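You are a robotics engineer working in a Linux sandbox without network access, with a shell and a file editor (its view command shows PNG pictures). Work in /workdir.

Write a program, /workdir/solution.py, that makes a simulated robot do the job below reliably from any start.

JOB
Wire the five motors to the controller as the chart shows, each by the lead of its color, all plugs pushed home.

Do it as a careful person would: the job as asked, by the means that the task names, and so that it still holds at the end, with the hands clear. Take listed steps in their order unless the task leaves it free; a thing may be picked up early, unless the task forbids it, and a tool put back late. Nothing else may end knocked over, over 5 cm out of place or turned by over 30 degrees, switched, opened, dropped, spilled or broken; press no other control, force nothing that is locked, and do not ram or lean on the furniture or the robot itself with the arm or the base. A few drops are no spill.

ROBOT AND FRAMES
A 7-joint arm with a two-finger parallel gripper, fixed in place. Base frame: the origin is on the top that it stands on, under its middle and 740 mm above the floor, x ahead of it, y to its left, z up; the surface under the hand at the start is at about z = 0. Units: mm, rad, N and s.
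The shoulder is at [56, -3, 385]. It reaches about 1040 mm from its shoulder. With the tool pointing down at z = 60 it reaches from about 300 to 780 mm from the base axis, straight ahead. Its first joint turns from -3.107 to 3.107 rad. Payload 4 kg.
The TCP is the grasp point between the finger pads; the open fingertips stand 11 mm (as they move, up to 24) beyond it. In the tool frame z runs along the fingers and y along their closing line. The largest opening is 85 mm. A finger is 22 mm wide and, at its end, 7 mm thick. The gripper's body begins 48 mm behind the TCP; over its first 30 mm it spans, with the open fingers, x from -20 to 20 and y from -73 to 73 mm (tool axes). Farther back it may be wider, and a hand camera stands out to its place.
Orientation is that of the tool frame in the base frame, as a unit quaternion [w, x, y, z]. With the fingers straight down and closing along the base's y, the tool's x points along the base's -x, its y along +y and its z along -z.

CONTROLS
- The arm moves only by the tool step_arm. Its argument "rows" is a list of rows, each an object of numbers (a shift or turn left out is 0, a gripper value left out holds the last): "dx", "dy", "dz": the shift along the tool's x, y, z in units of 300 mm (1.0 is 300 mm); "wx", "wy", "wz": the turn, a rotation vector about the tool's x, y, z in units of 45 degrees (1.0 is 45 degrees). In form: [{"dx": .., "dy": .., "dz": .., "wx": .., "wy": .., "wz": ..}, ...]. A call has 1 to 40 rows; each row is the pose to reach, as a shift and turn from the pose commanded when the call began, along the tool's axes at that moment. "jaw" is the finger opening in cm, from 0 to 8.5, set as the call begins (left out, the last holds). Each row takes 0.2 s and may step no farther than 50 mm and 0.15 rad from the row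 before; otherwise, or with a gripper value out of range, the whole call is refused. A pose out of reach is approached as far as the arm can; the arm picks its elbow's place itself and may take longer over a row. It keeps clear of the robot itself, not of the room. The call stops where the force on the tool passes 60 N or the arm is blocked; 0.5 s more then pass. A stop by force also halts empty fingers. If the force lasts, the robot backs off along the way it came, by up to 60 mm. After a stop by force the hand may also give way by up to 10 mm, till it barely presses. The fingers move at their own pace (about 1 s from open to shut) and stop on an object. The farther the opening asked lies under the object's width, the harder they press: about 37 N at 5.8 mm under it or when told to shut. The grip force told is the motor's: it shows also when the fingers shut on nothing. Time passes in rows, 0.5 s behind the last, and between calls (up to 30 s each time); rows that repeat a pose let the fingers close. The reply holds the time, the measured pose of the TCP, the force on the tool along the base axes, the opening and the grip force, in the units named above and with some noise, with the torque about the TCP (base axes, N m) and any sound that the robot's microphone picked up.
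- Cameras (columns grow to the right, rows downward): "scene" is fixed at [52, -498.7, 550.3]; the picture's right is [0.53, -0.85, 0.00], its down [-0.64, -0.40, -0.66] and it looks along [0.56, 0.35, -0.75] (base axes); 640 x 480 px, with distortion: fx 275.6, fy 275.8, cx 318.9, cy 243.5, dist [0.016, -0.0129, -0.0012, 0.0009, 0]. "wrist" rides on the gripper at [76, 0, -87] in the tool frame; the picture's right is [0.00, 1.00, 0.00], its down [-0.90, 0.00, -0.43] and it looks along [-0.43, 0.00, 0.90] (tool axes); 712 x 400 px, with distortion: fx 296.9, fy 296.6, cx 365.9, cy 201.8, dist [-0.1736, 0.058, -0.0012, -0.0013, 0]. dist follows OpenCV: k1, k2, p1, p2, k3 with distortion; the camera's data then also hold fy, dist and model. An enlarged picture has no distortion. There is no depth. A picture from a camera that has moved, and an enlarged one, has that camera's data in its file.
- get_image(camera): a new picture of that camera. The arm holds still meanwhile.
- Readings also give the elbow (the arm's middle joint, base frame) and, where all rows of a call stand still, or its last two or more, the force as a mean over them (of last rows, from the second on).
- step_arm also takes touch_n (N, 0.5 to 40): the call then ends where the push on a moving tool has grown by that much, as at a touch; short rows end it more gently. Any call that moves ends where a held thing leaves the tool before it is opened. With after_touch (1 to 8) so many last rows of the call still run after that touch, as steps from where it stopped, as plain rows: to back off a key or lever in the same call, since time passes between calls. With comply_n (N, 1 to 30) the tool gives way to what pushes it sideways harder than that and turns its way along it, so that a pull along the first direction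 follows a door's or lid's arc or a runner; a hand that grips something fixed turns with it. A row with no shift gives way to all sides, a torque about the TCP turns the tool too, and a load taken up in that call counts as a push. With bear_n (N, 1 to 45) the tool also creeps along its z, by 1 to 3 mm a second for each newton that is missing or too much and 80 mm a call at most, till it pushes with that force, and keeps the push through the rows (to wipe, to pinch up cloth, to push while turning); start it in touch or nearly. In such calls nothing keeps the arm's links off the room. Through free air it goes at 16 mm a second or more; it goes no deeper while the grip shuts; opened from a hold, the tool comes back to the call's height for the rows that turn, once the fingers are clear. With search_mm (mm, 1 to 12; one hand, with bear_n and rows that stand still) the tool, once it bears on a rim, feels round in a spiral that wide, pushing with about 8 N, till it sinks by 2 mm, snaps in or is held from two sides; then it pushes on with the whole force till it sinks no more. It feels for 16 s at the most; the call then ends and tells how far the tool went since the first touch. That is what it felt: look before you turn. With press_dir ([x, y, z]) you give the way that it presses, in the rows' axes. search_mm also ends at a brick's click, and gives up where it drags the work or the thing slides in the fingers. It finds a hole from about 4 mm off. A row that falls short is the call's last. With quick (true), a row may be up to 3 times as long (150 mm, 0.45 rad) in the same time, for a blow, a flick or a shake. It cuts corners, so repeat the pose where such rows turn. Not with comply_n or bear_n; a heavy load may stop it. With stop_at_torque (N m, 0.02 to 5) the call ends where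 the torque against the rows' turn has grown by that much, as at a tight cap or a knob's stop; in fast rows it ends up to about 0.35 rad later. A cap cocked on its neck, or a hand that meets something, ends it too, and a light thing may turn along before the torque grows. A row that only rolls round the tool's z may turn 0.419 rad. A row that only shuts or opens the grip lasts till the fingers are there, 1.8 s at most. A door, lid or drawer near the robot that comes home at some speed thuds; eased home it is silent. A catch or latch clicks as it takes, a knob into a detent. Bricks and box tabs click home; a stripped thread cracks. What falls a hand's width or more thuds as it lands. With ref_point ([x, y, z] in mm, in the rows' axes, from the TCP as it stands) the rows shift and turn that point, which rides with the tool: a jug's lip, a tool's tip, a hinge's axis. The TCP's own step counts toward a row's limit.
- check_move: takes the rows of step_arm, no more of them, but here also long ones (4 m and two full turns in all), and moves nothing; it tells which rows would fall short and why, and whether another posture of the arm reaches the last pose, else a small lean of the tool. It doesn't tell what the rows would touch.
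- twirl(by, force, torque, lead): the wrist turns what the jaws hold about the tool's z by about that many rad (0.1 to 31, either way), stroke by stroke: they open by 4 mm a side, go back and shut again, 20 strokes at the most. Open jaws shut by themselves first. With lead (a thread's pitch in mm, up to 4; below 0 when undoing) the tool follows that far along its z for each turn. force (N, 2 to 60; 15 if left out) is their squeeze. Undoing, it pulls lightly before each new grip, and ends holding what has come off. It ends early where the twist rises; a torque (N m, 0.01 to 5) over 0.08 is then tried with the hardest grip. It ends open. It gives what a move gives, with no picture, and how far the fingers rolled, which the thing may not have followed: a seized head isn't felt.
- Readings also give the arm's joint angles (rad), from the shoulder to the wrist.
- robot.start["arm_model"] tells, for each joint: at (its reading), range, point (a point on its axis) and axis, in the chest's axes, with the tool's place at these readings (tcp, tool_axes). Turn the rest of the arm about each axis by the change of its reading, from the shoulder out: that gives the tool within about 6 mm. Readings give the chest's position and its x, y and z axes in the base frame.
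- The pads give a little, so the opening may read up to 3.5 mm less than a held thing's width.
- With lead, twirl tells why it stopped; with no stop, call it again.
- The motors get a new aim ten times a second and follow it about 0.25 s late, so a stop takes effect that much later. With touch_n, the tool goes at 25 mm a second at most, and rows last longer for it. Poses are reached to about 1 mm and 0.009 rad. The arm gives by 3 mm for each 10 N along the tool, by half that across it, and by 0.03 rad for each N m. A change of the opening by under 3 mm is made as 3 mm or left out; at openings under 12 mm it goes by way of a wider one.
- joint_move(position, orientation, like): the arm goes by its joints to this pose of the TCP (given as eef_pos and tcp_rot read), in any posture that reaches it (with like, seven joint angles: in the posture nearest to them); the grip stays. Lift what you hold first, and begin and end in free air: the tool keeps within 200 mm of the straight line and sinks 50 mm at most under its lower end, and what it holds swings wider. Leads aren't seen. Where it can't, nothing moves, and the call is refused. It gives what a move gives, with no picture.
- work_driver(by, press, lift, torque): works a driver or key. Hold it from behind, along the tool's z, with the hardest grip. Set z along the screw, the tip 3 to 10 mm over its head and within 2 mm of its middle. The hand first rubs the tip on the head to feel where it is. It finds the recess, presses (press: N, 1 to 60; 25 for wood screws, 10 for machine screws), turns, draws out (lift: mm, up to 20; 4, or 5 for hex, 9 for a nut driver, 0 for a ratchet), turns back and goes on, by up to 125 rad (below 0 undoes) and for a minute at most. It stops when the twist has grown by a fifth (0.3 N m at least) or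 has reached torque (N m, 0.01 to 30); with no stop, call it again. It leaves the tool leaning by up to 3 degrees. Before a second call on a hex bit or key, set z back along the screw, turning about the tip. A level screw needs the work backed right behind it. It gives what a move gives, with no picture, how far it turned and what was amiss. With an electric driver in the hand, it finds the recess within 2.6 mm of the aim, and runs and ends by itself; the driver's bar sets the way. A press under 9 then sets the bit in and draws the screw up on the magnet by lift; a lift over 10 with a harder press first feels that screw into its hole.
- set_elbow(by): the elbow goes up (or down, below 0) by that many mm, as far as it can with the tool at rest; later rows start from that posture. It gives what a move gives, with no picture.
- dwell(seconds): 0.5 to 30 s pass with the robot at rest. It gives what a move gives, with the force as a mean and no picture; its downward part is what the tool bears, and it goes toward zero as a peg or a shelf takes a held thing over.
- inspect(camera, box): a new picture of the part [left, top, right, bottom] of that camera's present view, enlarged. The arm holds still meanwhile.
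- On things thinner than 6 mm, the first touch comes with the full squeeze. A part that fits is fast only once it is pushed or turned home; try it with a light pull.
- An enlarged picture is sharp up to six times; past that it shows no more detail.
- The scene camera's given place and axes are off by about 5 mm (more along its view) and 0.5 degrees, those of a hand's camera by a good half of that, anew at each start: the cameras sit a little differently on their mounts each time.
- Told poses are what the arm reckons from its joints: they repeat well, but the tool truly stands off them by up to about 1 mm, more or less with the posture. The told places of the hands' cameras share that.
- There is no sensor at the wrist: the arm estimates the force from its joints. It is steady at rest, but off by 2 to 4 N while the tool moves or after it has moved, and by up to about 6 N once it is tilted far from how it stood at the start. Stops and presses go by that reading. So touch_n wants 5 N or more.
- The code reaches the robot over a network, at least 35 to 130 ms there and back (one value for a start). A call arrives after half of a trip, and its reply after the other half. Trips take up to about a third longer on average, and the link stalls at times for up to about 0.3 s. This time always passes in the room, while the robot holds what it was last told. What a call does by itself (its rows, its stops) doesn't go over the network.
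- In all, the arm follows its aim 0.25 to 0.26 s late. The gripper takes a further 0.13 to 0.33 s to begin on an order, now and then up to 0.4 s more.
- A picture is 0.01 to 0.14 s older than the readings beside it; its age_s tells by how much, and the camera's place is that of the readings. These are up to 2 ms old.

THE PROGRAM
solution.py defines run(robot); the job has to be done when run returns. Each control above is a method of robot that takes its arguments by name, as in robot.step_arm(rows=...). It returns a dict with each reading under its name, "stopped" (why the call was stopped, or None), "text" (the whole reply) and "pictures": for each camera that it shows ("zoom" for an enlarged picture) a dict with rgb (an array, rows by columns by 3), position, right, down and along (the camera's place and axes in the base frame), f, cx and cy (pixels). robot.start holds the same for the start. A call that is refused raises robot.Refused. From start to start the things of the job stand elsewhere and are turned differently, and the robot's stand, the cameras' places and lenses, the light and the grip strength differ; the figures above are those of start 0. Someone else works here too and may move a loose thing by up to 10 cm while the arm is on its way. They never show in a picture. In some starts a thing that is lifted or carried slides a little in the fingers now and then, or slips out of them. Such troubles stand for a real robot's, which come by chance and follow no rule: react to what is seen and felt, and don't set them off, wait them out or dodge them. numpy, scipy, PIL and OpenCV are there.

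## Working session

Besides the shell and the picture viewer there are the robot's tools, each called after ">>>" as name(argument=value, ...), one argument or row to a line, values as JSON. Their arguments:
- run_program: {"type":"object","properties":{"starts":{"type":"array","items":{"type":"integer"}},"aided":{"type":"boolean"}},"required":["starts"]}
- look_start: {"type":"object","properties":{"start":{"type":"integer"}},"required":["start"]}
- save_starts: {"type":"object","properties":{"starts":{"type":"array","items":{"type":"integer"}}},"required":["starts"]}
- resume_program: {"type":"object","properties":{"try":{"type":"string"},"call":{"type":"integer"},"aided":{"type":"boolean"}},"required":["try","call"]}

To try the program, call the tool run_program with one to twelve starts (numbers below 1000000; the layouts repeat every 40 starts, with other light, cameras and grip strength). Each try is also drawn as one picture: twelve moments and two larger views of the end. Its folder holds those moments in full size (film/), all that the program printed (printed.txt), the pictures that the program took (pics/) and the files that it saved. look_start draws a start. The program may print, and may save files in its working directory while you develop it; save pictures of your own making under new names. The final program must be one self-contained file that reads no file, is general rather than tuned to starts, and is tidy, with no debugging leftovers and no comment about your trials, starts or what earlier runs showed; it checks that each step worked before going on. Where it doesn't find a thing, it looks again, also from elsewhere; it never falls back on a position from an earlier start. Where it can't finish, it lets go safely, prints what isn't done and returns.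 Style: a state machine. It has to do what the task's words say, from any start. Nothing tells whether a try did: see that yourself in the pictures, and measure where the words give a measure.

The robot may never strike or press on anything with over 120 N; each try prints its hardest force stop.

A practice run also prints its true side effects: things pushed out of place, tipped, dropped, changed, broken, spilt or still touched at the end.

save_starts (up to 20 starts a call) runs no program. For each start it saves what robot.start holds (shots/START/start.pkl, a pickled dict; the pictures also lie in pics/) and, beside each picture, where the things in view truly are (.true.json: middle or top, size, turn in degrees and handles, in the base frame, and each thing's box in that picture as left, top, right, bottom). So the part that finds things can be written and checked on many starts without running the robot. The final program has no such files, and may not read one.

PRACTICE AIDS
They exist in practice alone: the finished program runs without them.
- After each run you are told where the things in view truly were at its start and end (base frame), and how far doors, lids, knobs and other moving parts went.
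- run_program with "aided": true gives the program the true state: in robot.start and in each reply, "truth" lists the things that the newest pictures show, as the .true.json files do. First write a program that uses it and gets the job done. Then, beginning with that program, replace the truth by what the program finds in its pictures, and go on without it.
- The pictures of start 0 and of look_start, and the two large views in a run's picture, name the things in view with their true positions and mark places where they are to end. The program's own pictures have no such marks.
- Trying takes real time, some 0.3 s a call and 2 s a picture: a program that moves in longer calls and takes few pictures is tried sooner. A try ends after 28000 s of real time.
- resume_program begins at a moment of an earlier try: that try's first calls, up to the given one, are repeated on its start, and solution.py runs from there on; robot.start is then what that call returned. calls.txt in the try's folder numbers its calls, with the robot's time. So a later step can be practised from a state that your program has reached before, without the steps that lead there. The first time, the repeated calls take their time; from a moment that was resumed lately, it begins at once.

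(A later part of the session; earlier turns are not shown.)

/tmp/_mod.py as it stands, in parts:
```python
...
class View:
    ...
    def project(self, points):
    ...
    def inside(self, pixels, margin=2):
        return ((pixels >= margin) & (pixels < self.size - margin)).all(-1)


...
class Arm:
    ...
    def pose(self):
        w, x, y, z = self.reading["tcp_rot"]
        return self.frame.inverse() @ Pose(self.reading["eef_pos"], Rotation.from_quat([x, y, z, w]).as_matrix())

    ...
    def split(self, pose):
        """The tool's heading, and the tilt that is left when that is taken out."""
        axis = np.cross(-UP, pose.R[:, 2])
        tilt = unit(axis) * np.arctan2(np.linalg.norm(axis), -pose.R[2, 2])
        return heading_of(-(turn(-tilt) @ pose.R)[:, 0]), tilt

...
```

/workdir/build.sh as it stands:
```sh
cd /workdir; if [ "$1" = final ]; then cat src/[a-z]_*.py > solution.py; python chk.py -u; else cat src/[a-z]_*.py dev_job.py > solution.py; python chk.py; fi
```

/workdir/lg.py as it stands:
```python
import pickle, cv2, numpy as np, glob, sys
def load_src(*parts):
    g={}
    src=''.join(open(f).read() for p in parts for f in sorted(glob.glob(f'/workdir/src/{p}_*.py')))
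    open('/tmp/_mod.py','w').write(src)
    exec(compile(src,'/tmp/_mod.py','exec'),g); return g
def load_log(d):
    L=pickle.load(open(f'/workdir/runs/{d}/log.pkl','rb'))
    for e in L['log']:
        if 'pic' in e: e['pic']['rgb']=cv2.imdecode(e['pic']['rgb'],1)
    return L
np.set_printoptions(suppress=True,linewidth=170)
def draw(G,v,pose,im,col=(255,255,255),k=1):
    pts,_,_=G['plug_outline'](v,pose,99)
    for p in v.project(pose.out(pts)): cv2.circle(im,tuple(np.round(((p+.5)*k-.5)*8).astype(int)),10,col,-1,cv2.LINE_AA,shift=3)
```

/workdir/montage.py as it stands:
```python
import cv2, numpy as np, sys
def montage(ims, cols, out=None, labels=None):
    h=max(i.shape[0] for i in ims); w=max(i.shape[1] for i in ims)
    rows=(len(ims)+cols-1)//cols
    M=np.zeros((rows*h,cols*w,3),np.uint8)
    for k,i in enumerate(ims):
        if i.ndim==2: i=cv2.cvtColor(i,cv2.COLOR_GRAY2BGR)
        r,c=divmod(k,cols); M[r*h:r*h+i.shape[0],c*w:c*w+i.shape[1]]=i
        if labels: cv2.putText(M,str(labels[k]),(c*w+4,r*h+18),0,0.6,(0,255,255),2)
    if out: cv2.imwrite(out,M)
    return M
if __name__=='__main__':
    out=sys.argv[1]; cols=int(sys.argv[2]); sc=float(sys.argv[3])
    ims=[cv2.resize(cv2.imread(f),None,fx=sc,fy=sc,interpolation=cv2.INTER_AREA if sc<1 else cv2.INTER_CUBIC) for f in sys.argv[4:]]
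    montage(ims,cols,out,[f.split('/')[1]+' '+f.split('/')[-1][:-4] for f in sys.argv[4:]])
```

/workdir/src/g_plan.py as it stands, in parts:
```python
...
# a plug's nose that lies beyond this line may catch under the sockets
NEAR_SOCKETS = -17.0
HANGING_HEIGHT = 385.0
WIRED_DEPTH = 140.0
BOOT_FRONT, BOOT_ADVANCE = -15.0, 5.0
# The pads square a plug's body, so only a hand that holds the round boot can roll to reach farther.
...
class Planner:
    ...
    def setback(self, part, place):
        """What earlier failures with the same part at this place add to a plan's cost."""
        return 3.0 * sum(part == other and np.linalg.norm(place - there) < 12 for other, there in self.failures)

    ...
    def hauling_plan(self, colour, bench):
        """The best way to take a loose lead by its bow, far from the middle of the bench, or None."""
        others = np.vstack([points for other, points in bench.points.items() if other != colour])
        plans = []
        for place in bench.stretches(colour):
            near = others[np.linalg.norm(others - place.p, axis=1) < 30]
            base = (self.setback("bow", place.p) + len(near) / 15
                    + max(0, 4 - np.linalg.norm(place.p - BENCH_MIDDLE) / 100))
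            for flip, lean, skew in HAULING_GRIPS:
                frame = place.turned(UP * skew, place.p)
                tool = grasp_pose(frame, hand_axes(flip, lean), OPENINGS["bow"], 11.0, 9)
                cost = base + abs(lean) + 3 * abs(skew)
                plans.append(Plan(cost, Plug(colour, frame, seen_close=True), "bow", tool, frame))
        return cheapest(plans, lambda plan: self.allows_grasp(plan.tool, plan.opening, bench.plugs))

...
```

```bash
cd /workdir; python3 - <<'EOF'
p='src/g_plan.py'; s=open(p).read()
a='''NEAR_SOCKETS = -17.0
'''
b='''NEAR_SOCKETS = -17.0
# a cord that lies beyond this line may hang over the bench's edge, lower than it seems
NEAR_EDGE = -240.0
'''
assert s.count(a)==1; s=s.replace(a,b)
a='''            base = (self.setback("bow", place.p) + len(near) / 15
'''
b='''            base = (self.setback("bow", place.p) + len(near) / 15 + max(0, NEAR_EDGE - place.p[1]) / 8
'''
assert s.count(a)==1; s=s.replace(a,b)
open(p,'w').write(s)
EOF
for s in "509 511 515" "600 602 605" "689 691 694"; do echo "== $s"; python3 t_172.py $s | tail -n +5 | head -4; done; python3 t_haul.py | cut -c1-140
```

```text
== 509 511 515
0 [ 261. -233.    2.] 3.3 [ 0.61  0.31 -0.73]
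1 [ 342. -248.    2.] 3.7 [ 0.51 -0.63 -0.58]
2 [ 261. -233.    2.] 6.3 [ 0.61  0.31 -0.73]
3 [ 342. -248.    2.] 6.7 [ 0.51 -0.63 -0.58]
== 600 602 605
0 [ 266. -228.    2.] 3.5 [ 0.72  0.38 -0.58]
1 [ 266. -228.    2.] 6.5 [ 0.72  0.38 -0.58]
2 [ 239. -280.    2.] 8.3 [ 0.29 -0.62 -0.73]
3 [ 244. -292.    2.] 8.4 [ 0.32 -0.35 -0.88]
== 689 691 694
0 [ 340. -242.    2.] 3.0 [ 0.5  -0.64 -0.58]
1 [ 255. -240.    2.] 3.5 [ 0.71  0.39 -0.58]
2 [ 340. -242.    2.] 6.0 [ 0.5  -0.64 -0.58]
3 [ 255. -240.    2.] 6.5 [ 0.71  0.39 -0.58]
shoulder [-510.  -14.  385.]
450 20 [ 313. -239.] hd  162 fingers [-0.48  0.   -0.88] bite  2.0 reach 704 cost 1.5 0.3s
469 18 [ 310. -238.] hd  154 fingers [-0.48  0.   -0.88] bite  2.0 reach 703 cost 1.5 0.3s
489 12 [ 392. -169.] hd  141 fingers [-0.81  0.   -0.58] bite  2.0 reach 719 cost 2.4 0.4s
520 20 [ 309. -237.] hd  152 fingers [-0.48  0.   -0.88] bite  2.0 reach 704 cost 1.5 0.4s
540 17 [ 311. -238.] hd  156 fingers [-0.48  0.   -0.88] bite  2.0 reach 703 cost 1.5 0.4s
559 12 [ 394. -171.] hd  141 fingers [-0.81 -0.   -0.58] bite  2.0 reach 720 cost 2.3 0.3s
590 21 [ 307. -236.] hd  142 fingers [-0.48 -0.   -0.88] bite  2.0 reach 712 cost 1.6 0.4s
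610 16 [ 311. -238.] hd  154 fingers [-0.48 -0.   -0.88] bite  2.0 reach 705 cost 1.5 0.3s
629 13 [ 392. -169.] hd  143 fingers [-0.81  0.   -0.58] bite  2.0 reach 714 cost 2.4 0.3s
660 19 [ 310. -237.] hd  153 fingers [-0.48  0.   -0.88] bite  2.0 reach 704 cost 1.5 0.3s
680 16 [ 314. -239.] hd  160 fingers [-0.48  0.   -0.88] bite  2.0 reach 705 cost 1.5 0.3s
699 13 [ 395. -174.] hd  141 fingers [-0.81  0.   -0.58] bite  2.0 reach 721 cost 2.3 0.2s
730 20 [ 314. -240.] hd  161 fingers [-0.48  0.   -0.88] bite  2.0 reach 705 cost 1.5 0.3s
750 19 [ 315. -239.] hd  162 fingers [-0.48  0.   -0.88] bite  2.0 reach 706 cost 1.5 0.4s
769 13 [ 392. -169.] hd  143 fingers [-0.81 -0.   -0.58] bite  2.0 reach 712 cost 2.4 0.2s
```

```bash
cd /workdir; sh build.sh final | grep -v "unused local"; cp solution.py old/solution_final_070.py; cp -r src old/src_070; diff solution.py old/solution_final_067.py; md5sum solution.py; ls runs | grep -E "start(212|252|249|19[2-6]|198|199|200|201)$"
```

```text
unused {'SOCKET_HEIGHT'}
unused attrs {'Pose': [], 'View': [], 'Arm': [], 'Plug': [], 'Bench': [], 'Plan': [], 'Planner': [], 'Job': []}
long []
ok 1978 lines
1124,1125d1123
< # a cord that lies beyond this line may hang over the bench's edge, lower than it seems
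< NEAR_EDGE = -240.0
1314c1312
<             base = (self.setback("bow", place.p) + len(near) / 15 + max(0, NEAR_EDGE - place.p[1]) / 8
---
>             base = (self.setback("bow", place.p) + len(near) / 15
67f1ac79d47d32ec477d2670910f09bf  solution.py
```

>>> run_program(
  starts=[212,252,249,192,193,194,195,196,198,199,200,201],
)

```text
start 212: the program ran to its end; ended at 847 s after 454 calls; force stops 0; side effects: none; picture: runs/070_start212/film.png
truly, at the start (base frame, mm): red motor lead middle [782.0, -230.0, 3.0]; red plug middle [765.0, -138.0, 6.0], turned -8.0 degrees; red plug middle [824.0, -146.0, 6.0], turned -8.0 degrees; green motor lead middle [460.0, -317.0, 2.0]; green plug middle [446.0, -225.0, 6.0], turned -10.0 degrees; green plug middle [505.0, -235.0, 6.0], turned -10.0 degrees; blue motor lead middle [866.0, -352.0, -2.0]; blue plug middle [852.0, -260.0, 6.0], turned -10.0 degrees; blue plug middle [911.0, -270.0, 6.0], turned -10.0 degrees; yellow motor lead middle [301.0, -200.0, 3.0]; yellow plug middle [240.0, -128.0, 6.0], turned 21.0 degrees; yellow plug middle [296.0, -106.0, 6.0], turned 21.0 degrees; orange motor lead middle [632.0, -202.0, 3.0]; orange plug middle [658.0, -111.0, 6.0], turned -35.0 degrees; orange plug middle [707.0, -146.0, 6.0], turned -35.0 degrees; wiring chart middle [731.0, 164.0, 133.0], turned -3.0 degrees
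truly, at the end (base frame, mm): red motor lead middle [428.0, -190.0, 17.0]; red plug middle [360.0, -109.0, 34.0], turned 0.0 degrees; red plug middle [494.0, -98.0, 34.0], turned 0.0 degrees; green motor lead middle [481.0, -190.0, 15.0]; green plug middle [425.0, -109.0, 34.0], turned 0.0 degrees; green plug middle [532.0, -98.0, 34.0], turned -1.0 degrees; blue motor lead middle [639.0, -188.0, 18.0]; blue plug middle [715.0, -109.0, 34.0], turned 180.0 degrees; blue plug middle [570.0, -98.0, 34.0], turned -179.0 degrees; yellow motor lead middle [690.0, -186.0, 14.0]; yellow plug middle [608.0, -98.0, 34.0], turned 1.0 degrees; yellow plug middle [780.0, -109.0, 34.0], turned -1.0 degrees; orange motor lead middle [742.0, -183.0, 15.0]; orange plug middle [646.0, -98.0, 34.0], turned 1.0 degrees; orange plug middle [844.0, -109.0, 34.0], turned -3.0 degrees; wiring chart middle [731.0, 164.0, 133.0], turned -3.0 degrees

start 252: the program ran to its end; ended at 801 s after 422 calls; force stops 0; side effects: none; picture: runs/070_start252/film.png
truly, at the start (base frame, mm): red motor lead middle [782.0, -230.0, 3.0]; red plug middle [765.0, -138.0, 6.0], turned -8.0 degrees; red plug middle [824.0, -146.0, 6.0], turned -8.0 degrees; green motor lead middle [460.0, -317.0, 2.0]; green plug middle [446.0, -225.0, 6.0], turned -10.0 degrees; green plug middle [505.0, -235.0, 6.0], turned -10.0 degrees; blue motor lead middle [866.0, -352.0, -2.0]; blue plug middle [852.0, -260.0, 6.0], turned -10.0 degrees; blue plug middle [911.0, -270.0, 6.0], turned -10.0 degrees; yellow motor lead middle [301.0, -200.0, 3.0]; yellow plug middle [240.0, -128.0, 6.0], turned 21.0 degrees; yellow plug middle [296.0, -106.0, 6.0], turned 21.0 degrees; orange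 motor lead middle [632.0, -202.0, 3.0]; orange plug middle [658.0, -111.0, 6.0], turned -35.0 degrees; orange plug middle [707.0, -146.0, 6.0], turned -35.0 degrees
truly, at the end (base frame, mm): red motor lead middle [429.0, -190.0, 16.0]; red plug middle [360.0, -109.0, 33.0], turned 1.0 degrees; red plug middle [494.0, -98.0, 34.0], turned 0.0 degrees; green motor lead middle [482.0, -190.0, 15.0]; green plug middle [425.0, -109.0, 34.0], turned 0.0 degrees; green plug middle [532.0, -98.0, 34.0], turned 0.0 degrees; blue motor lead middle [639.0, -188.0, 15.0]; blue plug middle [570.0, -98.0, 34.0], turned 0.0 degrees; blue plug middle [715.0, -109.0, 34.0], turned 0.0 degrees; yellow motor lead middle [689.0, -185.0, 13.0]; yellow plug middle [608.0, -98.0, 34.0], turned 0.0 degrees; yellow plug middle [780.0, -109.0, 34.0], turned -2.0 degrees; orange motor lead middle [740.0, -183.0, 14.0]; orange plug middle [646.0, -98.0, 34.0], turned 0.0 degrees; orange plug middle [845.0, -109.0, 34.0], turned -1.0 degrees; wiring chart middle [731.0, 164.0, 133.0], turned -3.0 degrees

start 249: the program ran to its end; ended at 1759 s after 905 calls; force stops 0; side effects: none; picture: runs/070_start249/film.png
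truly, at the start (base frame, mm): red motor lead middle [671.0, -118.0, 9.0]; red plug middle [682.0, -20.0, 6.0], turned -24.0 degrees; red plug middle [737.0, -45.0, 6.0], turned -24.0 degrees; green motor lead middle [484.0, -131.0, 3.0]; green plug middle [414.0, -69.0, 6.0], turned 30.0 degrees; green plug middle [465.0, -39.0, 6.0], turned 30.0 degrees; blue motor lead middle [922.0, -185.0, 3.0]; blue plug middle [888.0, -97.0, 6.0], turned 2.0 degrees; blue plug middle [948.0, -95.0, 6.0], turned 2.0 degrees; yellow motor lead middle [360.0, -102.0, 3.0]; yellow plug middle [338.0, -14.0, 6.0], turned 4.0 degrees; yellow plug middle [398.0, -11.0, 6.0], turned 4.0 degrees; orange motor lead middle [648.0, -176.0, 3.0]; orange plug middle [590.0, -102.0, 6.0], turned 19.0 degrees; orange plug middle [647.0, -82.0, 6.0], turned 19.0 degrees; wiring chart middle [513.0, 301.0, 133.0], turned -9.0 degrees
truly, at the end (base frame, mm): red motor lead middle [431.0, -94.0, 21.0]; red plug middle [360.0, -9.0, 34.0], turned 1.0 degrees; red plug middle [494.0, 2.0, 34.0], turned 0.0 degrees; green motor lead middle [481.0, -90.0, 15.0]; green plug middle [425.0, -9.0, 34.0], turned 0.0 degrees; green plug middle [532.0, 2.0, 34.0], turned 0.0 degrees; blue motor lead middle [638.0, -88.0, 15.0]; blue plug middle [570.0, 2.0, 34.0], turned 0.0 degrees; blue plug middle [715.0, -9.0, 34.0], turned -1.0 degrees; yellow motor lead middle [710.0, -66.0, 20.0]; yellow plug middle [780.0, -9.0, 34.0], turned 0.0 degrees; yellow plug middle [608.0, 2.0, 34.0], turned -180.0 degrees; orange motor lead middle [740.0, -81.0, 13.0]; orange plug middle [646.0, 2.0, 34.0], turned 1.0 degrees; orange plug middle [845.0, -9.0, 34.0], turned 0.0 degrees

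start 192: the program ran to its end; ended at 775 s after 410 calls; force stops 0; side effects: none; picture: runs/070_start192/film.png
truly, at the start (base frame, mm): red motor lead middle [689.0, -283.0, 3.0]; red plug middle [703.0, -190.0, 6.0], turned -27.0 degrees; red plug middle [756.0, -217.0, 6.0], turned -27.0 degrees; green motor lead middle [451.0, -300.0, 3.0]; green plug middle [429.0, -208.0, 6.0], turned -5.0 degrees; green plug middle [488.0, -214.0, 6.0], turned -5.0 degrees; blue motor lead middle [846.0, -230.0, 3.0]; blue plug middle [834.0, -137.0, 6.0], turned -11.0 degrees; blue plug middle [893.0, -149.0, 6.0], turned -11.0 degrees; yellow motor lead middle [329.0, -293.0, 3.0]; yellow plug middle [295.0, -206.0, 6.0], turned 2.0 degrees; yellow plug middle [355.0, -203.0, 6.0], turned 3.0 degrees; orange motor lead middle [559.0, -223.0, 3.0]; orange plug middle [553.0, -129.0, 6.0], turned -15.0 degrees; orange plug middle [611.0, -144.0, 6.0], turned -15.0 degrees; wiring chart middle [573.0, 146.0, 133.0], turned -10.0 degrees
truly, at the end (base frame, mm): red motor lead middle [435.0, -191.0, 19.0]; red plug middle [360.0, -109.0, 34.0], turned 1.0 degrees; red plug middle [494.0, -98.0, 34.0], turned -1.0 degrees; green motor lead middle [480.0, -190.0, 16.0]; green plug middle [425.0, -109.0, 34.0], turned 0.0 degrees; green plug middle [532.0, -98.0, 34.0], turned 0.0 degrees; blue motor lead middle [636.0, -189.0, 16.0]; blue plug middle [570.0, -98.0, 34.0], turned 0.0 degrees; blue plug middle [715.0, -109.0, 34.0], turned 0.0 degrees; yellow motor lead middle [690.0, -186.0, 14.0]; yellow plug middle [608.0, -98.0, 34.0], turned 0.0 degrees; yellow plug middle [780.0, -109.0, 34.0], turned -1.0 degrees; orange motor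 lead middle [739.0, -182.0, 14.0]; orange plug middle [646.0, -98.0, 34.0], turned 0.0 degrees; orange plug middle [845.0, -109.0, 34.0], turned -2.0 degrees; wiring chart middle [573.0, 146.0, 133.0], turned -10.0 degrees

start 193: the program ran to its end; ended at 802 s after 447 calls; force stops 0; side effects: none; picture: runs/070_start193/film.png
truly, at the start (base frame, mm): red motor lead middle [685.0, 271.0, 0.0]; red plug middle [599.0, 308.0, 6.0], turned 48.0 degrees; red plug middle [639.0, 353.0, 6.0], turned 48.0 degrees; green motor lead middle [423.0, 152.0, 3.0]; green plug middle [336.0, 187.0, 6.0], turned 50.0 degrees; green plug middle [374.0, 233.0, 6.0], turned 50.0 degrees; blue motor lead middle [763.0, 405.0, 3.0]; blue plug middle [673.0, 431.0, 6.0], turned 55.0 degrees; blue plug middle [707.0, 480.0, 6.0], turned 55.0 degrees; yellow motor lead middle [378.0, -40.0, 0.0]; yellow plug middle [303.0, 16.0, 6.0], turned 35.0 degrees; yellow plug middle [352.0, 50.0, 6.0], turned 35.0 degrees; orange motor lead middle [574.0, 316.0, 3.0]; orange plug middle [487.0, 352.0, 6.0], turned 49.0 degrees; orange plug middle [527.0, 397.0, 6.0], turned 49.0 degrees
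truly, at the end (base frame, mm): red motor lead middle [369.0, 171.0, 17.0]; red plug middle [261.0, 178.0, 34.0], turned 45.0 degrees; red plug middle [348.0, 281.0, 34.0], turned 45.0 degrees; green motor lead middle [403.0, 204.0, 16.0]; green plug middle [307.0, 224.0, 34.0], turned 46.0 degrees; green plug middle [374.0, 307.0, 34.0], turned 44.0 degrees; blue motor lead middle [515.0, 320.0, 15.0]; blue plug middle [401.0, 334.0, 34.0], turned 45.0 degrees; blue plug middle [511.0, 429.0, 34.0], turned 45.0 degrees; yellow motor lead middle [549.0, 358.0, 14.0]; yellow plug middle [428.0, 361.0, 34.0], turned 46.0 degrees; yellow plug middle [557.0, 475.0, 34.0], turned 45.0 degrees; orange motor lead middle [582.0, 395.0, 15.0]; orange plug middle [455.0, 388.0, 34.0], turned 46.0 degrees; orange plug middle [603.0, 521.0, 34.0], turned 44.0 degrees; wiring chart middle [252.0, 599.0, 133.0], turned 50.0 degrees

start 194: the program ran to its end; ended at 749 s after 413 calls; force stops 0; side effects: none; picture: runs/070_start194/film.png
truly, at the start (base frame, mm): red motor lead middle [681.0, -268.0, 4.0]; red plug middle [682.0, -175.0, 6.0], turned -19.0 degrees; red plug middle [741.0, -193.0, 6.0], turned -22.0 degrees; green motor lead middle [355.0, -243.0, 3.0]; green plug middle [330.0, -152.0, 6.0], turned -3.0 degrees; green plug middle [389.0, -155.0, 6.0], turned -3.0 degrees; blue motor lead middle [920.0, -184.0, 3.0]; blue plug middle [864.0, -109.0, 6.0], turned 18.0 degrees; blue plug middle [921.0, -91.0, 6.0], turned 18.0 degrees; yellow motor lead middle [191.0, -302.0, 3.0]; yellow plug middle [223.0, -214.0, 6.0], turned -39.0 degrees; yellow plug middle [270.0, -251.0, 6.0], turned -39.0 degrees; orange motor lead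 middle [598.0, -230.0, 3.0]; orange plug middle [538.0, -158.0, 6.0], turned 21.0 degrees; orange plug middle [594.0, -136.0, 6.0], turned 22.0 degrees
truly, at the end (base frame, mm): red motor lead middle [380.0, -190.0, 17.0]; red plug middle [310.0, -109.0, 34.0], turned 0.0 degrees; red plug middle [444.0, -98.0, 34.0], turned 0.0 degrees; green motor lead middle [431.0, -190.0, 15.0]; green plug middle [375.0, -109.0, 34.0], turned 1.0 degrees; green plug middle [482.0, -98.0, 34.0], turned 0.0 degrees; blue motor lead middle [590.0, -189.0, 16.0]; blue plug middle [520.0, -98.0, 34.0], turned 0.0 degrees; blue plug middle [665.0, -109.0, 34.0], turned -1.0 degrees; yellow motor lead middle [640.0, -186.0, 14.0]; yellow plug middle [558.0, -98.0, 34.0], turned 0.0 degrees; yellow plug middle [730.0, -109.0, 34.0], turned -1.0 degrees; orange motor lead middle [691.0, -182.0, 14.0]; orange plug middle [596.0, -98.0, 34.0], turned 1.0 degrees; orange plug middle [795.0, -109.0, 34.0], turned 0.0 degrees; wiring chart middle [655.0, 182.0, 133.0], turned -10.0 degrees

start 195: the program ran to its end; ended at 719 s after 369 calls; force stops 0; side effects: none; picture: runs/070_start195/film.png
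truly, at the start (base frame, mm): red motor lead middle [610.0, -316.0, 2.0]; red plug middle [637.0, -226.0, 6.0], turned -36.0 degrees; red plug middle [686.0, -261.0, 6.0], turned -36.0 degrees; green motor lead middle [409.0, -320.0, 2.0]; green plug middle [402.0, -226.0, 6.0], turned -14.0 degrees; green plug middle [460.0, -241.0, 6.0], turned -14.0 degrees; blue motor lead middle [867.0, -295.0, 3.0]; blue plug middle [844.0, -204.0, 6.0], turned -5.0 degrees; blue plug middle [904.0, -209.0, 6.0], turned -5.0 degrees; yellow motor lead middle [251.0, -216.0, 3.0]; yellow plug middle [187.0, -148.0, 6.0], turned 24.0 degrees; yellow plug middle [242.0, -123.0, 6.0], turned 24.0 degrees; orange motor lead middle [557.0, -197.0, 3.0]; orange plug middle [548.0, -105.0, 6.0], turned -13.0 degrees; orange plug middle [606.0, -117.0, 6.0], turned -13.0 degrees
truly, at the end (base frame, mm): red motor lead middle [379.0, -190.0, 17.0]; red plug middle [310.0, -109.0, 34.0], turned 1.0 degrees; red plug middle [444.0, -98.0, 34.0], turned 0.0 degrees; green motor lead middle [431.0, -190.0, 15.0]; green plug middle [375.0, -109.0, 34.0], turned 0.0 degrees; green plug middle [482.0, -98.0, 34.0], turned 0.0 degrees; blue motor lead middle [589.0, -188.0, 14.0]; blue plug middle [520.0, -98.0, 34.0], turned 1.0 degrees; blue plug middle [665.0, -109.0, 34.0], turned 0.0 degrees; yellow motor lead middle [639.0, -185.0, 14.0]; yellow plug middle [558.0, -98.0, 34.0], turned 0.0 degrees; yellow plug middle [730.0, -109.0, 34.0], turned 0.0 degrees; orange motor lead middle [691.0, -182.0, 14.0]; orange plug middle [596.0, -98.0, 34.0], turned 1.0 degrees; orange plug middle [795.0, -109.0, 34.0], turned -1.0 degrees; wiring chart middle [550.0, 187.0, 133.0], turned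 0.0 degrees

start 196: the program ran to its end; ended at 879 s after 442 calls; force stops 0; side effects: none; picture: runs/070_start196/film.png
truly, at the start (base frame, mm): red motor lead middle [436.0, 5.0, 3.0]; red plug middle [512.0, -51.0, 6.0], turned -145.0 degrees; red plug middle [462.0, -85.0, 6.0], turned -145.0 degrees; green motor lead middle [786.0, 37.0, 3.0]; green plug middle [781.0, -58.0, 6.0], turned 160.0 degrees; green plug middle [726.0, -35.0, 6.0], turned 158.0 degrees; blue motor lead middle [257.0, 85.0, 3.0]; blue plug middle [304.0, 4.0, 6.0], turned -168.0 degrees; blue plug middle [245.0, -8.0, 6.0], turned -168.0 degrees; yellow motor lead middle [886.0, 89.0, 3.0]; yellow plug middle [908.0, -2.0, 6.0], turned 175.0 degrees; yellow plug middle [849.0, 3.0, 6.0], turned 175.0 degrees; orange motor lead middle [568.0, 31.0, 3.0]; orange plug middle [627.0, -41.0, 6.0], turned -159.0 degrees; orange plug middle [571.0, -62.0, 6.0], turned -159.0 degrees; wiring chart middle [674.0, -355.0, 133.0], turned -171.0 degrees
truly, at the end (base frame, mm): red motor lead middle [771.0, -11.0, 16.0]; red plug middle [840.0, -91.0, 33.0], turned -179.0 degrees; red plug middle [706.0, -102.0, 34.0], turned 180.0 degrees; green motor lead middle [718.0, -11.0, 14.0]; green plug middle [775.0, -91.0, 34.0], turned -180.0 degrees; green plug middle [668.0, -102.0, 34.0], turned 180.0 degrees; blue motor lead middle [561.0, -12.0, 13.0]; blue plug middle [630.0, -102.0, 34.0], turned -179.0 degrees; blue plug middle [485.0, -91.0, 34.0], turned 180.0 degrees; yellow motor lead middle [509.0, -13.0, 15.0]; yellow plug middle [592.0, -102.0, 34.0], turned -180.0 degrees; yellow plug middle [420.0, -91.0, 34.0], turned 180.0 degrees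; orange motor lead middle [459.0, -18.0, 14.0]; orange plug middle [554.0, -102.0, 34.0], turned -179.0 degrees; orange plug middle [355.0, -91.0, 34.0], turned 180.0 degrees; wiring chart middle [674.0, -355.0, 133.0], turned -171.0 degrees

start 198: the program ran to its end; ended at 867 s after 437 calls; force stops 0; side effects: none; picture: runs/070_start198/film.png
truly, at the start (base frame, mm): red motor lead middle [323.0, 212.0, 3.0]; red plug middle [389.0, 145.0, 6.0], turned -152.0 degrees; red plug middle [336.0, 118.0, 6.0], turned -153.0 degrees; green motor lead middle [727.0, 165.0, 3.0]; green plug middle [689.0, 71.0, 6.0], turned 145.0 degrees; green plug middle [647.0, 125.0, 6.0], turned 138.0 degrees; blue motor lead middle [307.0, 301.0, -1.0]; blue plug middle [319.0, 207.0, 7.0], turned 167.0 degrees; blue plug middle [245.0, 223.0, 6.0], turned 159.0 degrees; yellow motor lead middle [933.0, 94.0, 3.0]; yellow plug middle [946.0, 1.0, 6.0], turned 169.0 degrees; yellow plug middle [887.0, 13.0, 6.0], turned 169.0 degrees; orange motor lead middle [601.0, 171.0, 3.0]; orange plug middle [582.0, 79.0, 6.0], turned 151.0 degrees; orange plug middle [530.0, 110.0, 6.0], turned 150.0 degrees; wiring chart middle [499.0, -248.0, 133.0], turned 176.0 degrees
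truly, at the end (base frame, mm): red motor lead middle [725.0, 140.0, 16.0]; red plug middle [790.0, 59.0, 34.0], turned -179.0 degrees; red plug middle [656.0, 48.0, 34.0], turned 180.0 degrees; green motor lead middle [670.0, 140.0, 15.0]; green plug middle [725.0, 59.0, 34.0], turned -179.0 degrees; green plug middle [618.0, 48.0, 34.0], turned 180.0 degrees; blue motor lead middle [503.0, 140.0, 16.0]; blue plug middle [580.0, 48.0, 34.0], turned -179.0 degrees; blue plug middle [435.0, 59.0, 34.0], turned 179.0 degrees; yellow motor lead middle [459.0, 136.0, 19.0]; yellow plug middle [370.0, 59.0, 34.0], turned 0.0 degrees; yellow plug middle [542.0, 48.0, 34.0], turned 1.0 degrees; orange motor lead middle [406.0, 132.0, 15.0]; orange plug middle [504.0, 48.0, 34.0], turned -180.0 degrees; orange plug middle [305.0, 59.0, 34.0], turned 180.0 degrees

start 199: the program ran to its end; ended at 842 s after 442 calls; force stops 0; side effects: none; picture: runs/070_start199/film.png
truly, at the start (base frame, mm): red motor lead middle [783.0, -253.0, 3.0]; red plug middle [743.0, -168.0, 6.0], turned 6.0 degrees; red plug middle [803.0, -162.0, 6.0], turned 6.0 degrees; green motor lead middle [417.0, -257.0, 4.0]; green plug middle [410.0, -164.0, 6.0], turned -13.0 degrees; green plug middle [468.0, -177.0, 6.0], turned -15.0 degrees; blue motor lead middle [912.0, -211.0, 3.0]; blue plug middle [892.0, -120.0, 6.0], turned -7.0 degrees; blue plug middle [951.0, -126.0, 6.0], turned -6.0 degrees; yellow motor lead middle [342.0, -284.0, 4.0]; yellow plug middle [293.0, -204.0, 6.0], turned 12.0 degrees; yellow plug middle [353.0, -191.0, 6.0], turned 12.0 degrees; orange motor lead middle [513.0, -273.0, 3.0]; orange plug middle [527.0, -181.0,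 6.0], turned -27.0 degrees; orange plug middle [581.0, -208.0, 6.0], turned -28.0 degrees; wiring chart middle [675.0, 113.0, 133.0], turned -2.0 degrees
truly, at the end (base frame, mm): red motor lead middle [429.0, -190.0, 17.0]; red plug middle [360.0, -109.0, 34.0], turned 0.0 degrees; red plug middle [494.0, -98.0, 34.0], turned -1.0 degrees; green motor lead middle [479.0, -190.0, 15.0]; green plug middle [425.0, -109.0, 34.0], turned 0.0 degrees; green plug middle [532.0, -98.0, 34.0], turned 0.0 degrees; blue motor lead middle [641.0, -189.0, 19.0]; blue plug middle [715.0, -109.0, 34.0], turned 179.0 degrees; blue plug middle [570.0, -98.0, 34.0], turned -180.0 degrees; yellow motor lead middle [690.0, -186.0, 14.0]; yellow plug middle [608.0, -98.0, 34.0], turned 1.0 degrees; yellow plug middle [779.0, -109.0, 34.0], turned -1.0 degrees; orange motor lead middle [741.0, -182.0, 14.0]; orange plug middle [646.0, -98.0, 34.0], turned 1.0 degrees; orange plug middle [845.0, -109.0, 34.0], turned -1.0 degrees; wiring chart middle [675.0, 113.0, 133.0], turned -2.0 degrees

start 200: the program ran to its end; ended at 674 s after 370 calls; force stops 0; side effects: none; picture: runs/070_start200/film.png
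truly, at the start (base frame, mm): red motor lead middle [297.0, -508.0, 3.0]; red plug middle [371.0, -451.0, 6.0], turned -71.0 degrees; red plug middle [391.0, -507.0, 6.0], turned -71.0 degrees; green motor lead middle [193.0, -339.0, 9.0]; green plug middle [201.0, -241.0, 6.0], turned -22.0 degrees; green plug middle [257.0, -263.0, 6.0], turned -22.0 degrees; blue motor lead middle [386.0, -654.0, 3.0]; blue plug middle [466.0, -606.0, 6.0], turned -77.0 degrees; blue plug middle [479.0, -664.0, 6.0], turned -77.0 degrees; yellow motor lead middle [44.0, -238.0, 3.0]; yellow plug middle [94.0, -159.0, 6.0], turned -51.0 degrees; yellow plug middle [132.0, -205.0, 6.0], turned -51.0 degrees; orange motor lead middle [165.0, -398.0, 3.0]; orange plug middle [239.0, -341.0, 6.0], turned -71.0 degrees; orange plug middle [259.0, -398.0, 6.0], turned -71.0 degrees; wiring chart middle [536.0, -257.0, 133.0], turned -52.0 degrees
truly, at the end (base frame, mm): red motor lead middle [172.0, -298.0, 16.0]; red plug middle [178.0, -190.0, 34.0], turned -45.0 degrees; red plug middle [280.0, -277.0, 34.0], turned -45.0 degrees; green motor lead middle [203.0, -339.0, 20.0]; green plug middle [224.0, -237.0, 34.0], turned -42.0 degrees; green plug middle [307.0, -304.0, 34.0], turned -45.0 degrees; blue motor lead middle [317.0, -441.0, 14.0]; blue plug middle [334.0, -331.0, 34.0], turned -45.0 degrees; blue plug middle [429.0, -441.0, 34.0], turned -46.0 degrees; yellow motor lead middle [358.0, -481.0, 17.0]; yellow plug middle [361.0, -358.0, 34.0], turned -44.0 degrees; yellow plug middle [475.0, -487.0, 34.0], turned -45.0 degrees; orange motor lead middle [394.0, -511.0, 15.0]; orange plug middle [388.0, -385.0, 34.0], turned -44.0 degrees; orange plug middle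 [520.0, -533.0, 34.0], turned -46.0 degrees; wiring chart middle [536.0, -257.0, 133.0], turned -52.0 degrees

start 201: the program ran to its end; ended at 2476 s after 1269 calls; force stops 0; side effects: none; picture: runs/070_start201/film.png
truly, at the start (base frame, mm): red motor lead middle [450.0, 37.0, 4.0]; red plug middle [522.0, -23.0, 6.0], turned -148.0 degrees; red plug middle [471.0, -55.0, 6.0], turned -148.0 degrees; green motor lead middle [746.0, 65.0, 3.0]; green plug middle [740.0, -26.0, 6.0], turned 146.0 degrees; green plug middle [690.0, 7.0, 6.0], turned 146.0 degrees; blue motor lead middle [365.0, 43.0, 4.0]; blue plug middle [356.0, -52.0, 7.0], turned 156.0 degrees; blue plug middle [301.0, -25.0, 6.0], turned 156.0 degrees; yellow motor lead middle [793.0, 141.0, 0.0]; yellow plug middle [830.0, 55.0, 6.0], turned -175.0 degrees; yellow plug middle [770.0, 50.0, 6.0], turned -175.0 degrees; orange motor lead middle [622.0, -1.0, 3.0]; orange plug middle [677.0, -82.0, 6.0], turned -170.0 degrees; orange plug middle [618.0, -92.0, 6.0], turned -170.0 degrees
truly, at the end (base frame, mm): red motor lead middle [766.0, -11.0, 15.0]; red plug middle [840.0, -91.0, 34.0], turned -179.0 degrees; red plug middle [706.0, -102.0, 34.0], turned 180.0 degrees; green motor lead middle [710.0, -17.0, 15.0]; green plug middle [775.0, -91.0, 34.0], turned -180.0 degrees; green plug middle [668.0, -102.0, 34.0], turned 180.0 degrees; blue motor lead middle [544.0, -22.0, 28.0]; blue plug middle [485.0, -91.0, 34.0], turned 0.0 degrees; blue plug middle [630.0, -102.0, 35.0], turned 180.0 degrees; yellow motor lead middle [497.0, -14.0, 31.0]; yellow plug middle [592.0, -102.0, 34.0], turned -180.0 degrees; yellow plug middle [420.0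, -91.0, 34.0], turned -180.0 degrees; orange motor lead middle [454.0, -16.0, 15.0]; orange plug middle [554.0, -102.0, 34.0], turned -179.0 degrees; orange plug middle [355.0, -91.0, 34.0], turned 179.0 degrees; wiring chart middle [709.0, -371.0, 133.0], turned -173.0 degrees
```

```bash
cd /workdir; md5sum solution.py old/solution_final_070.py; for d in runs/070_*; do echo "$d printed: $(wc -c < $d/printed.txt)"; done; cat t_end.py; python3 t_end.py 070
```

```text
67f1ac79d47d32ec477d2670910f09bf  solution.py
67f1ac79d47d32ec477d2670910f09bf  old/solution_final_070.py
runs/070_start192 printed: 0
runs/070_start193 printed: 0
runs/070_start194 printed: 0
runs/070_start195 printed: 0
runs/070_start196 printed: 0
runs/070_start198 printed: 0
runs/070_start199 printed: 0
runs/070_start200 printed: 0
runs/070_start201 printed: 0
runs/070_start212 printed: 0
runs/070_start249 printed: 0
runs/070_start252 printed: 0
# the last wide wrist picture and the end view of each try
import cv2,glob,sys
from montage import montage
ds=sorted(glob.glob(f'runs/{sys.argv[1]}_*'))
ims=[cv2.resize(cv2.imread(d+'/film.png')[520:1000,640:1280],(480,360),interpolation=cv2.INTER_AREA) for d in ds]
montage(ims,4,'v/w.png',[d[-3:] for d in ds])
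```

View /workdir/v/w.png

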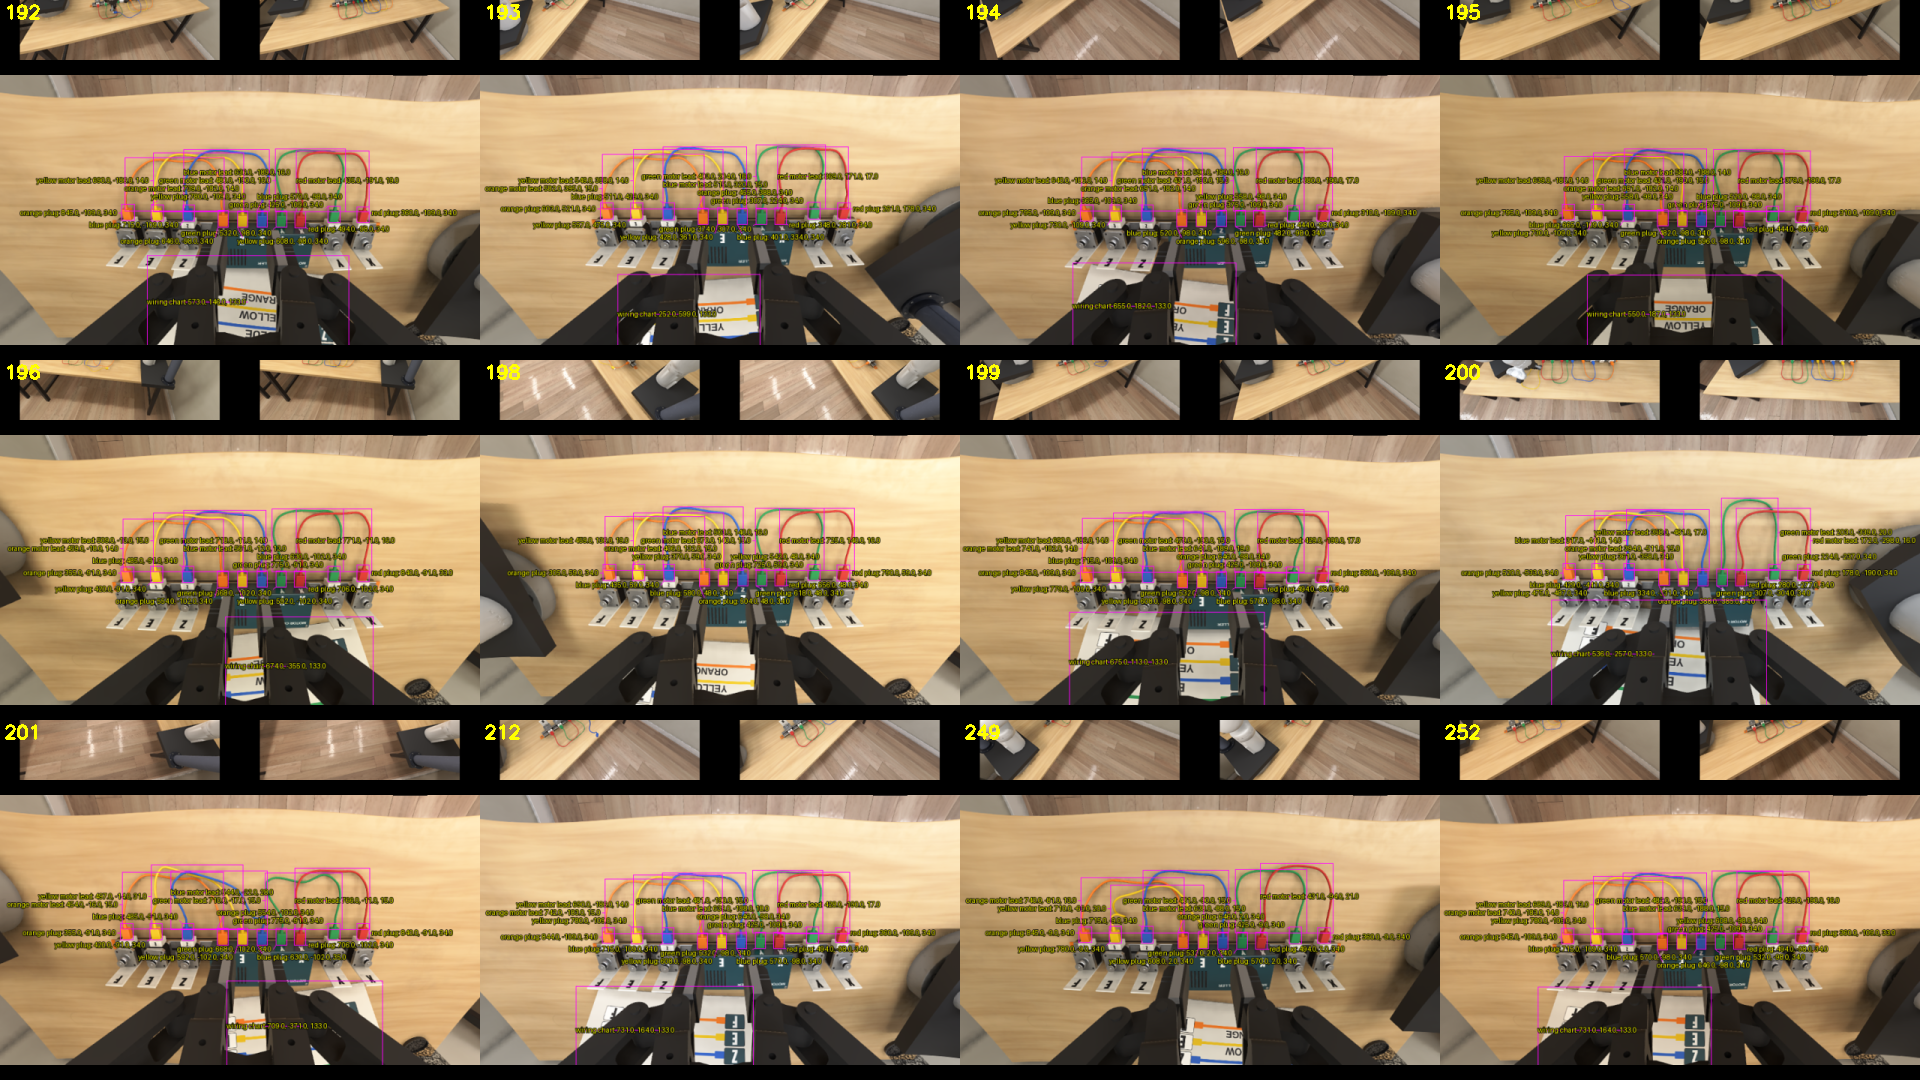

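```bash
cd /workdir; cat t_mid.py; for d in runs/070_*; do echo "$d surveys: $(( ($(grep -c get_image $d/calls.txt)-2)/3 ))"; done; python3 t_mid.py 070_start201; cp v/w.png v/w201.png; python3 t_mid.py 070_start249; cp v/w.png v/w249.png; python3 -c "
import cv2
for n in ('201','249'): print(cv2.imread('v/w%s.png'%n).shape)"
```

```text
import cv2,glob,re,sys
from montage import montage
d=sys.argv[1]
ns=sorted(int(re.findall(r'(\d+)_zoom',f)[0]) for f in glob.glob(f'runs/{d}/pics/*_zoom.png'))
mid=[n for n in ns if (n-2 in ns and n+2 in ns and n-4 not in ns) or (n-2 not in ns and n+2 not in ns)]
ims=[cv2.resize(cv2.imread(f'runs/{d}/pics/{n}_zoom.png'),(356,200),interpolation=cv2.INTER_AREA) for n in mid]
montage(ims,4,'v/w.png',[str(n) for n in mid]); print(mid)
runs/070_start192 surveys: 12
runs/070_start193 surveys: 17
runs/070_start194 surveys: 13
runs/070_start195 surveys: 11
runs/070_start196 surveys: 13
runs/070_start198 surveys: 15
runs/070_start199 surveys: 14
runs/070_start200 surveys: 11
runs/070_start201 surveys: 47
runs/070_start212 surveys: 14
runs/070_start249 surveys: 33
runs/070_start252 surveys: 13
(1080, 1920, 3)
(1080, 1920, 3)[ WARN:0@0.019] global loadsave.cpp:275 findDecoder imread_('runs/070_start201/pics/11_zoom.png'): can't open/read file: check file path/integrity
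Traceback (most recent call last):
  File "/workdir/t_mid.py", line 6, in <module>
    ims=[cv2.resize(cv2.imread(f'runs/{d}/pics/{n}_zoom.png'),(356,200),interpolation=cv2.INTER_AREA) for n in mid]
         ~~~~~~~~~~^^^^^^^^^^^^^^^^^^^^^^^^^^^^^^^^^^^^^^^^^^^^^^^^^^^^^^^^^^^^^^^^^^^^^^^^^^^^^^^^^^
cv2.error: OpenCV(4.12.0) /io/opencv/modules/imgproc/src/resize.cpp:4208: error: (-215:Assertion failed) !ssize.empty() in function 'resize'

[ WARN:0@0.018] global loadsave.cpp:275 findDecoder imread_('runs/070_start249/pics/27_zoom.png'): can't open/read file: check file path/integrity
Traceback (most recent call last):
  File "/workdir/t_mid.py", line 6, in <module>
    ims=[cv2.resize(cv2.imread(f'runs/{d}/pics/{n}_zoom.png'),(356,200),interpolation=cv2.INTER_AREA) for n in mid]
         ~~~~~~~~~~^^^^^^^^^^^^^^^^^^^^^^^^^^^^^^^^^^^^^^^^^^^^^^^^^^^^^^^^^^^^^^^^^^^^^^^^^^^^^^^^^^
cv2.error: OpenCV(4.12.0) /io/opencv/modules/imgproc/src/resize.cpp:4208: error: (-215:Assertion failed) !ssize.empty() in function 'resize'
```

View /workdir/v/w201.png

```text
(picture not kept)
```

View /workdir/v/w249.png

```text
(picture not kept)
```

```bash
cd /workdir; cat > t_sv.py <<'EOF'
# top-down view of each survey of a clean run
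from lg import *
import json,re
from montage import montage
G=load_src('a','b','c'); D='runs/%s/pics/'%sys.argv[1]
def pic(f):
    p=json.load(open(f[:-3]+'json')); p['rgb']=cv2.imread(f)[...,::-1].copy(); return p
num=lambda f:int(re.findall(r'(\d+)_',f.split('/')[-1])[0])
W=sorted(glob.glob(D+'*_wrist.png'),key=num); Z=sorted(glob.glob(D+'*_zoom.png'),key=num)
pre=[f for f in W if num(f)<num(Z[0])]; S=[f for f in W if num(f)>num(Z[0])]
s,rig=G['find_rig'](G['View'](pic(pre[-1]))); rig,err,n=G['calibrate']([G['View'](pic(f)) for f in Z[:6]],rig)
k=0.5; xs,ys=np.meshgrid(np.arange(-280,380,1/k),np.arange(10,-270,-1/k)); pts=np.stack([xs,ys,0*xs+8],-1); ims=[];lab=[]
for i in range(0,len(S)-2,3):
    out=np.zeros(xs.shape+(3,),np.uint8); best=np.full(xs.shape,1e9)
    for f in S[i:i+3]:
        v=G['View'](pic(f),err,rig); px=v.project(pts); d=np.where(v.inside(px),np.linalg.norm(pts-v.pose.p,axis=-1),1e9)
        out=np.where((d<best)[...,None],G['sample'](v.rgb,px),out); best=np.minimum(best,d)
    ims.append(out[...,::-1].copy()); lab.append(str(i//3))
montage(ims,6,sys.argv[2],lab); print(len(ims))
EOF
rm -f v/w201.png v/w249.png; python3 t_sv.py 070_start201 v/w201.png; python3 t_sv.py 070_start249 v/w249.png
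```

```text
47
33
```

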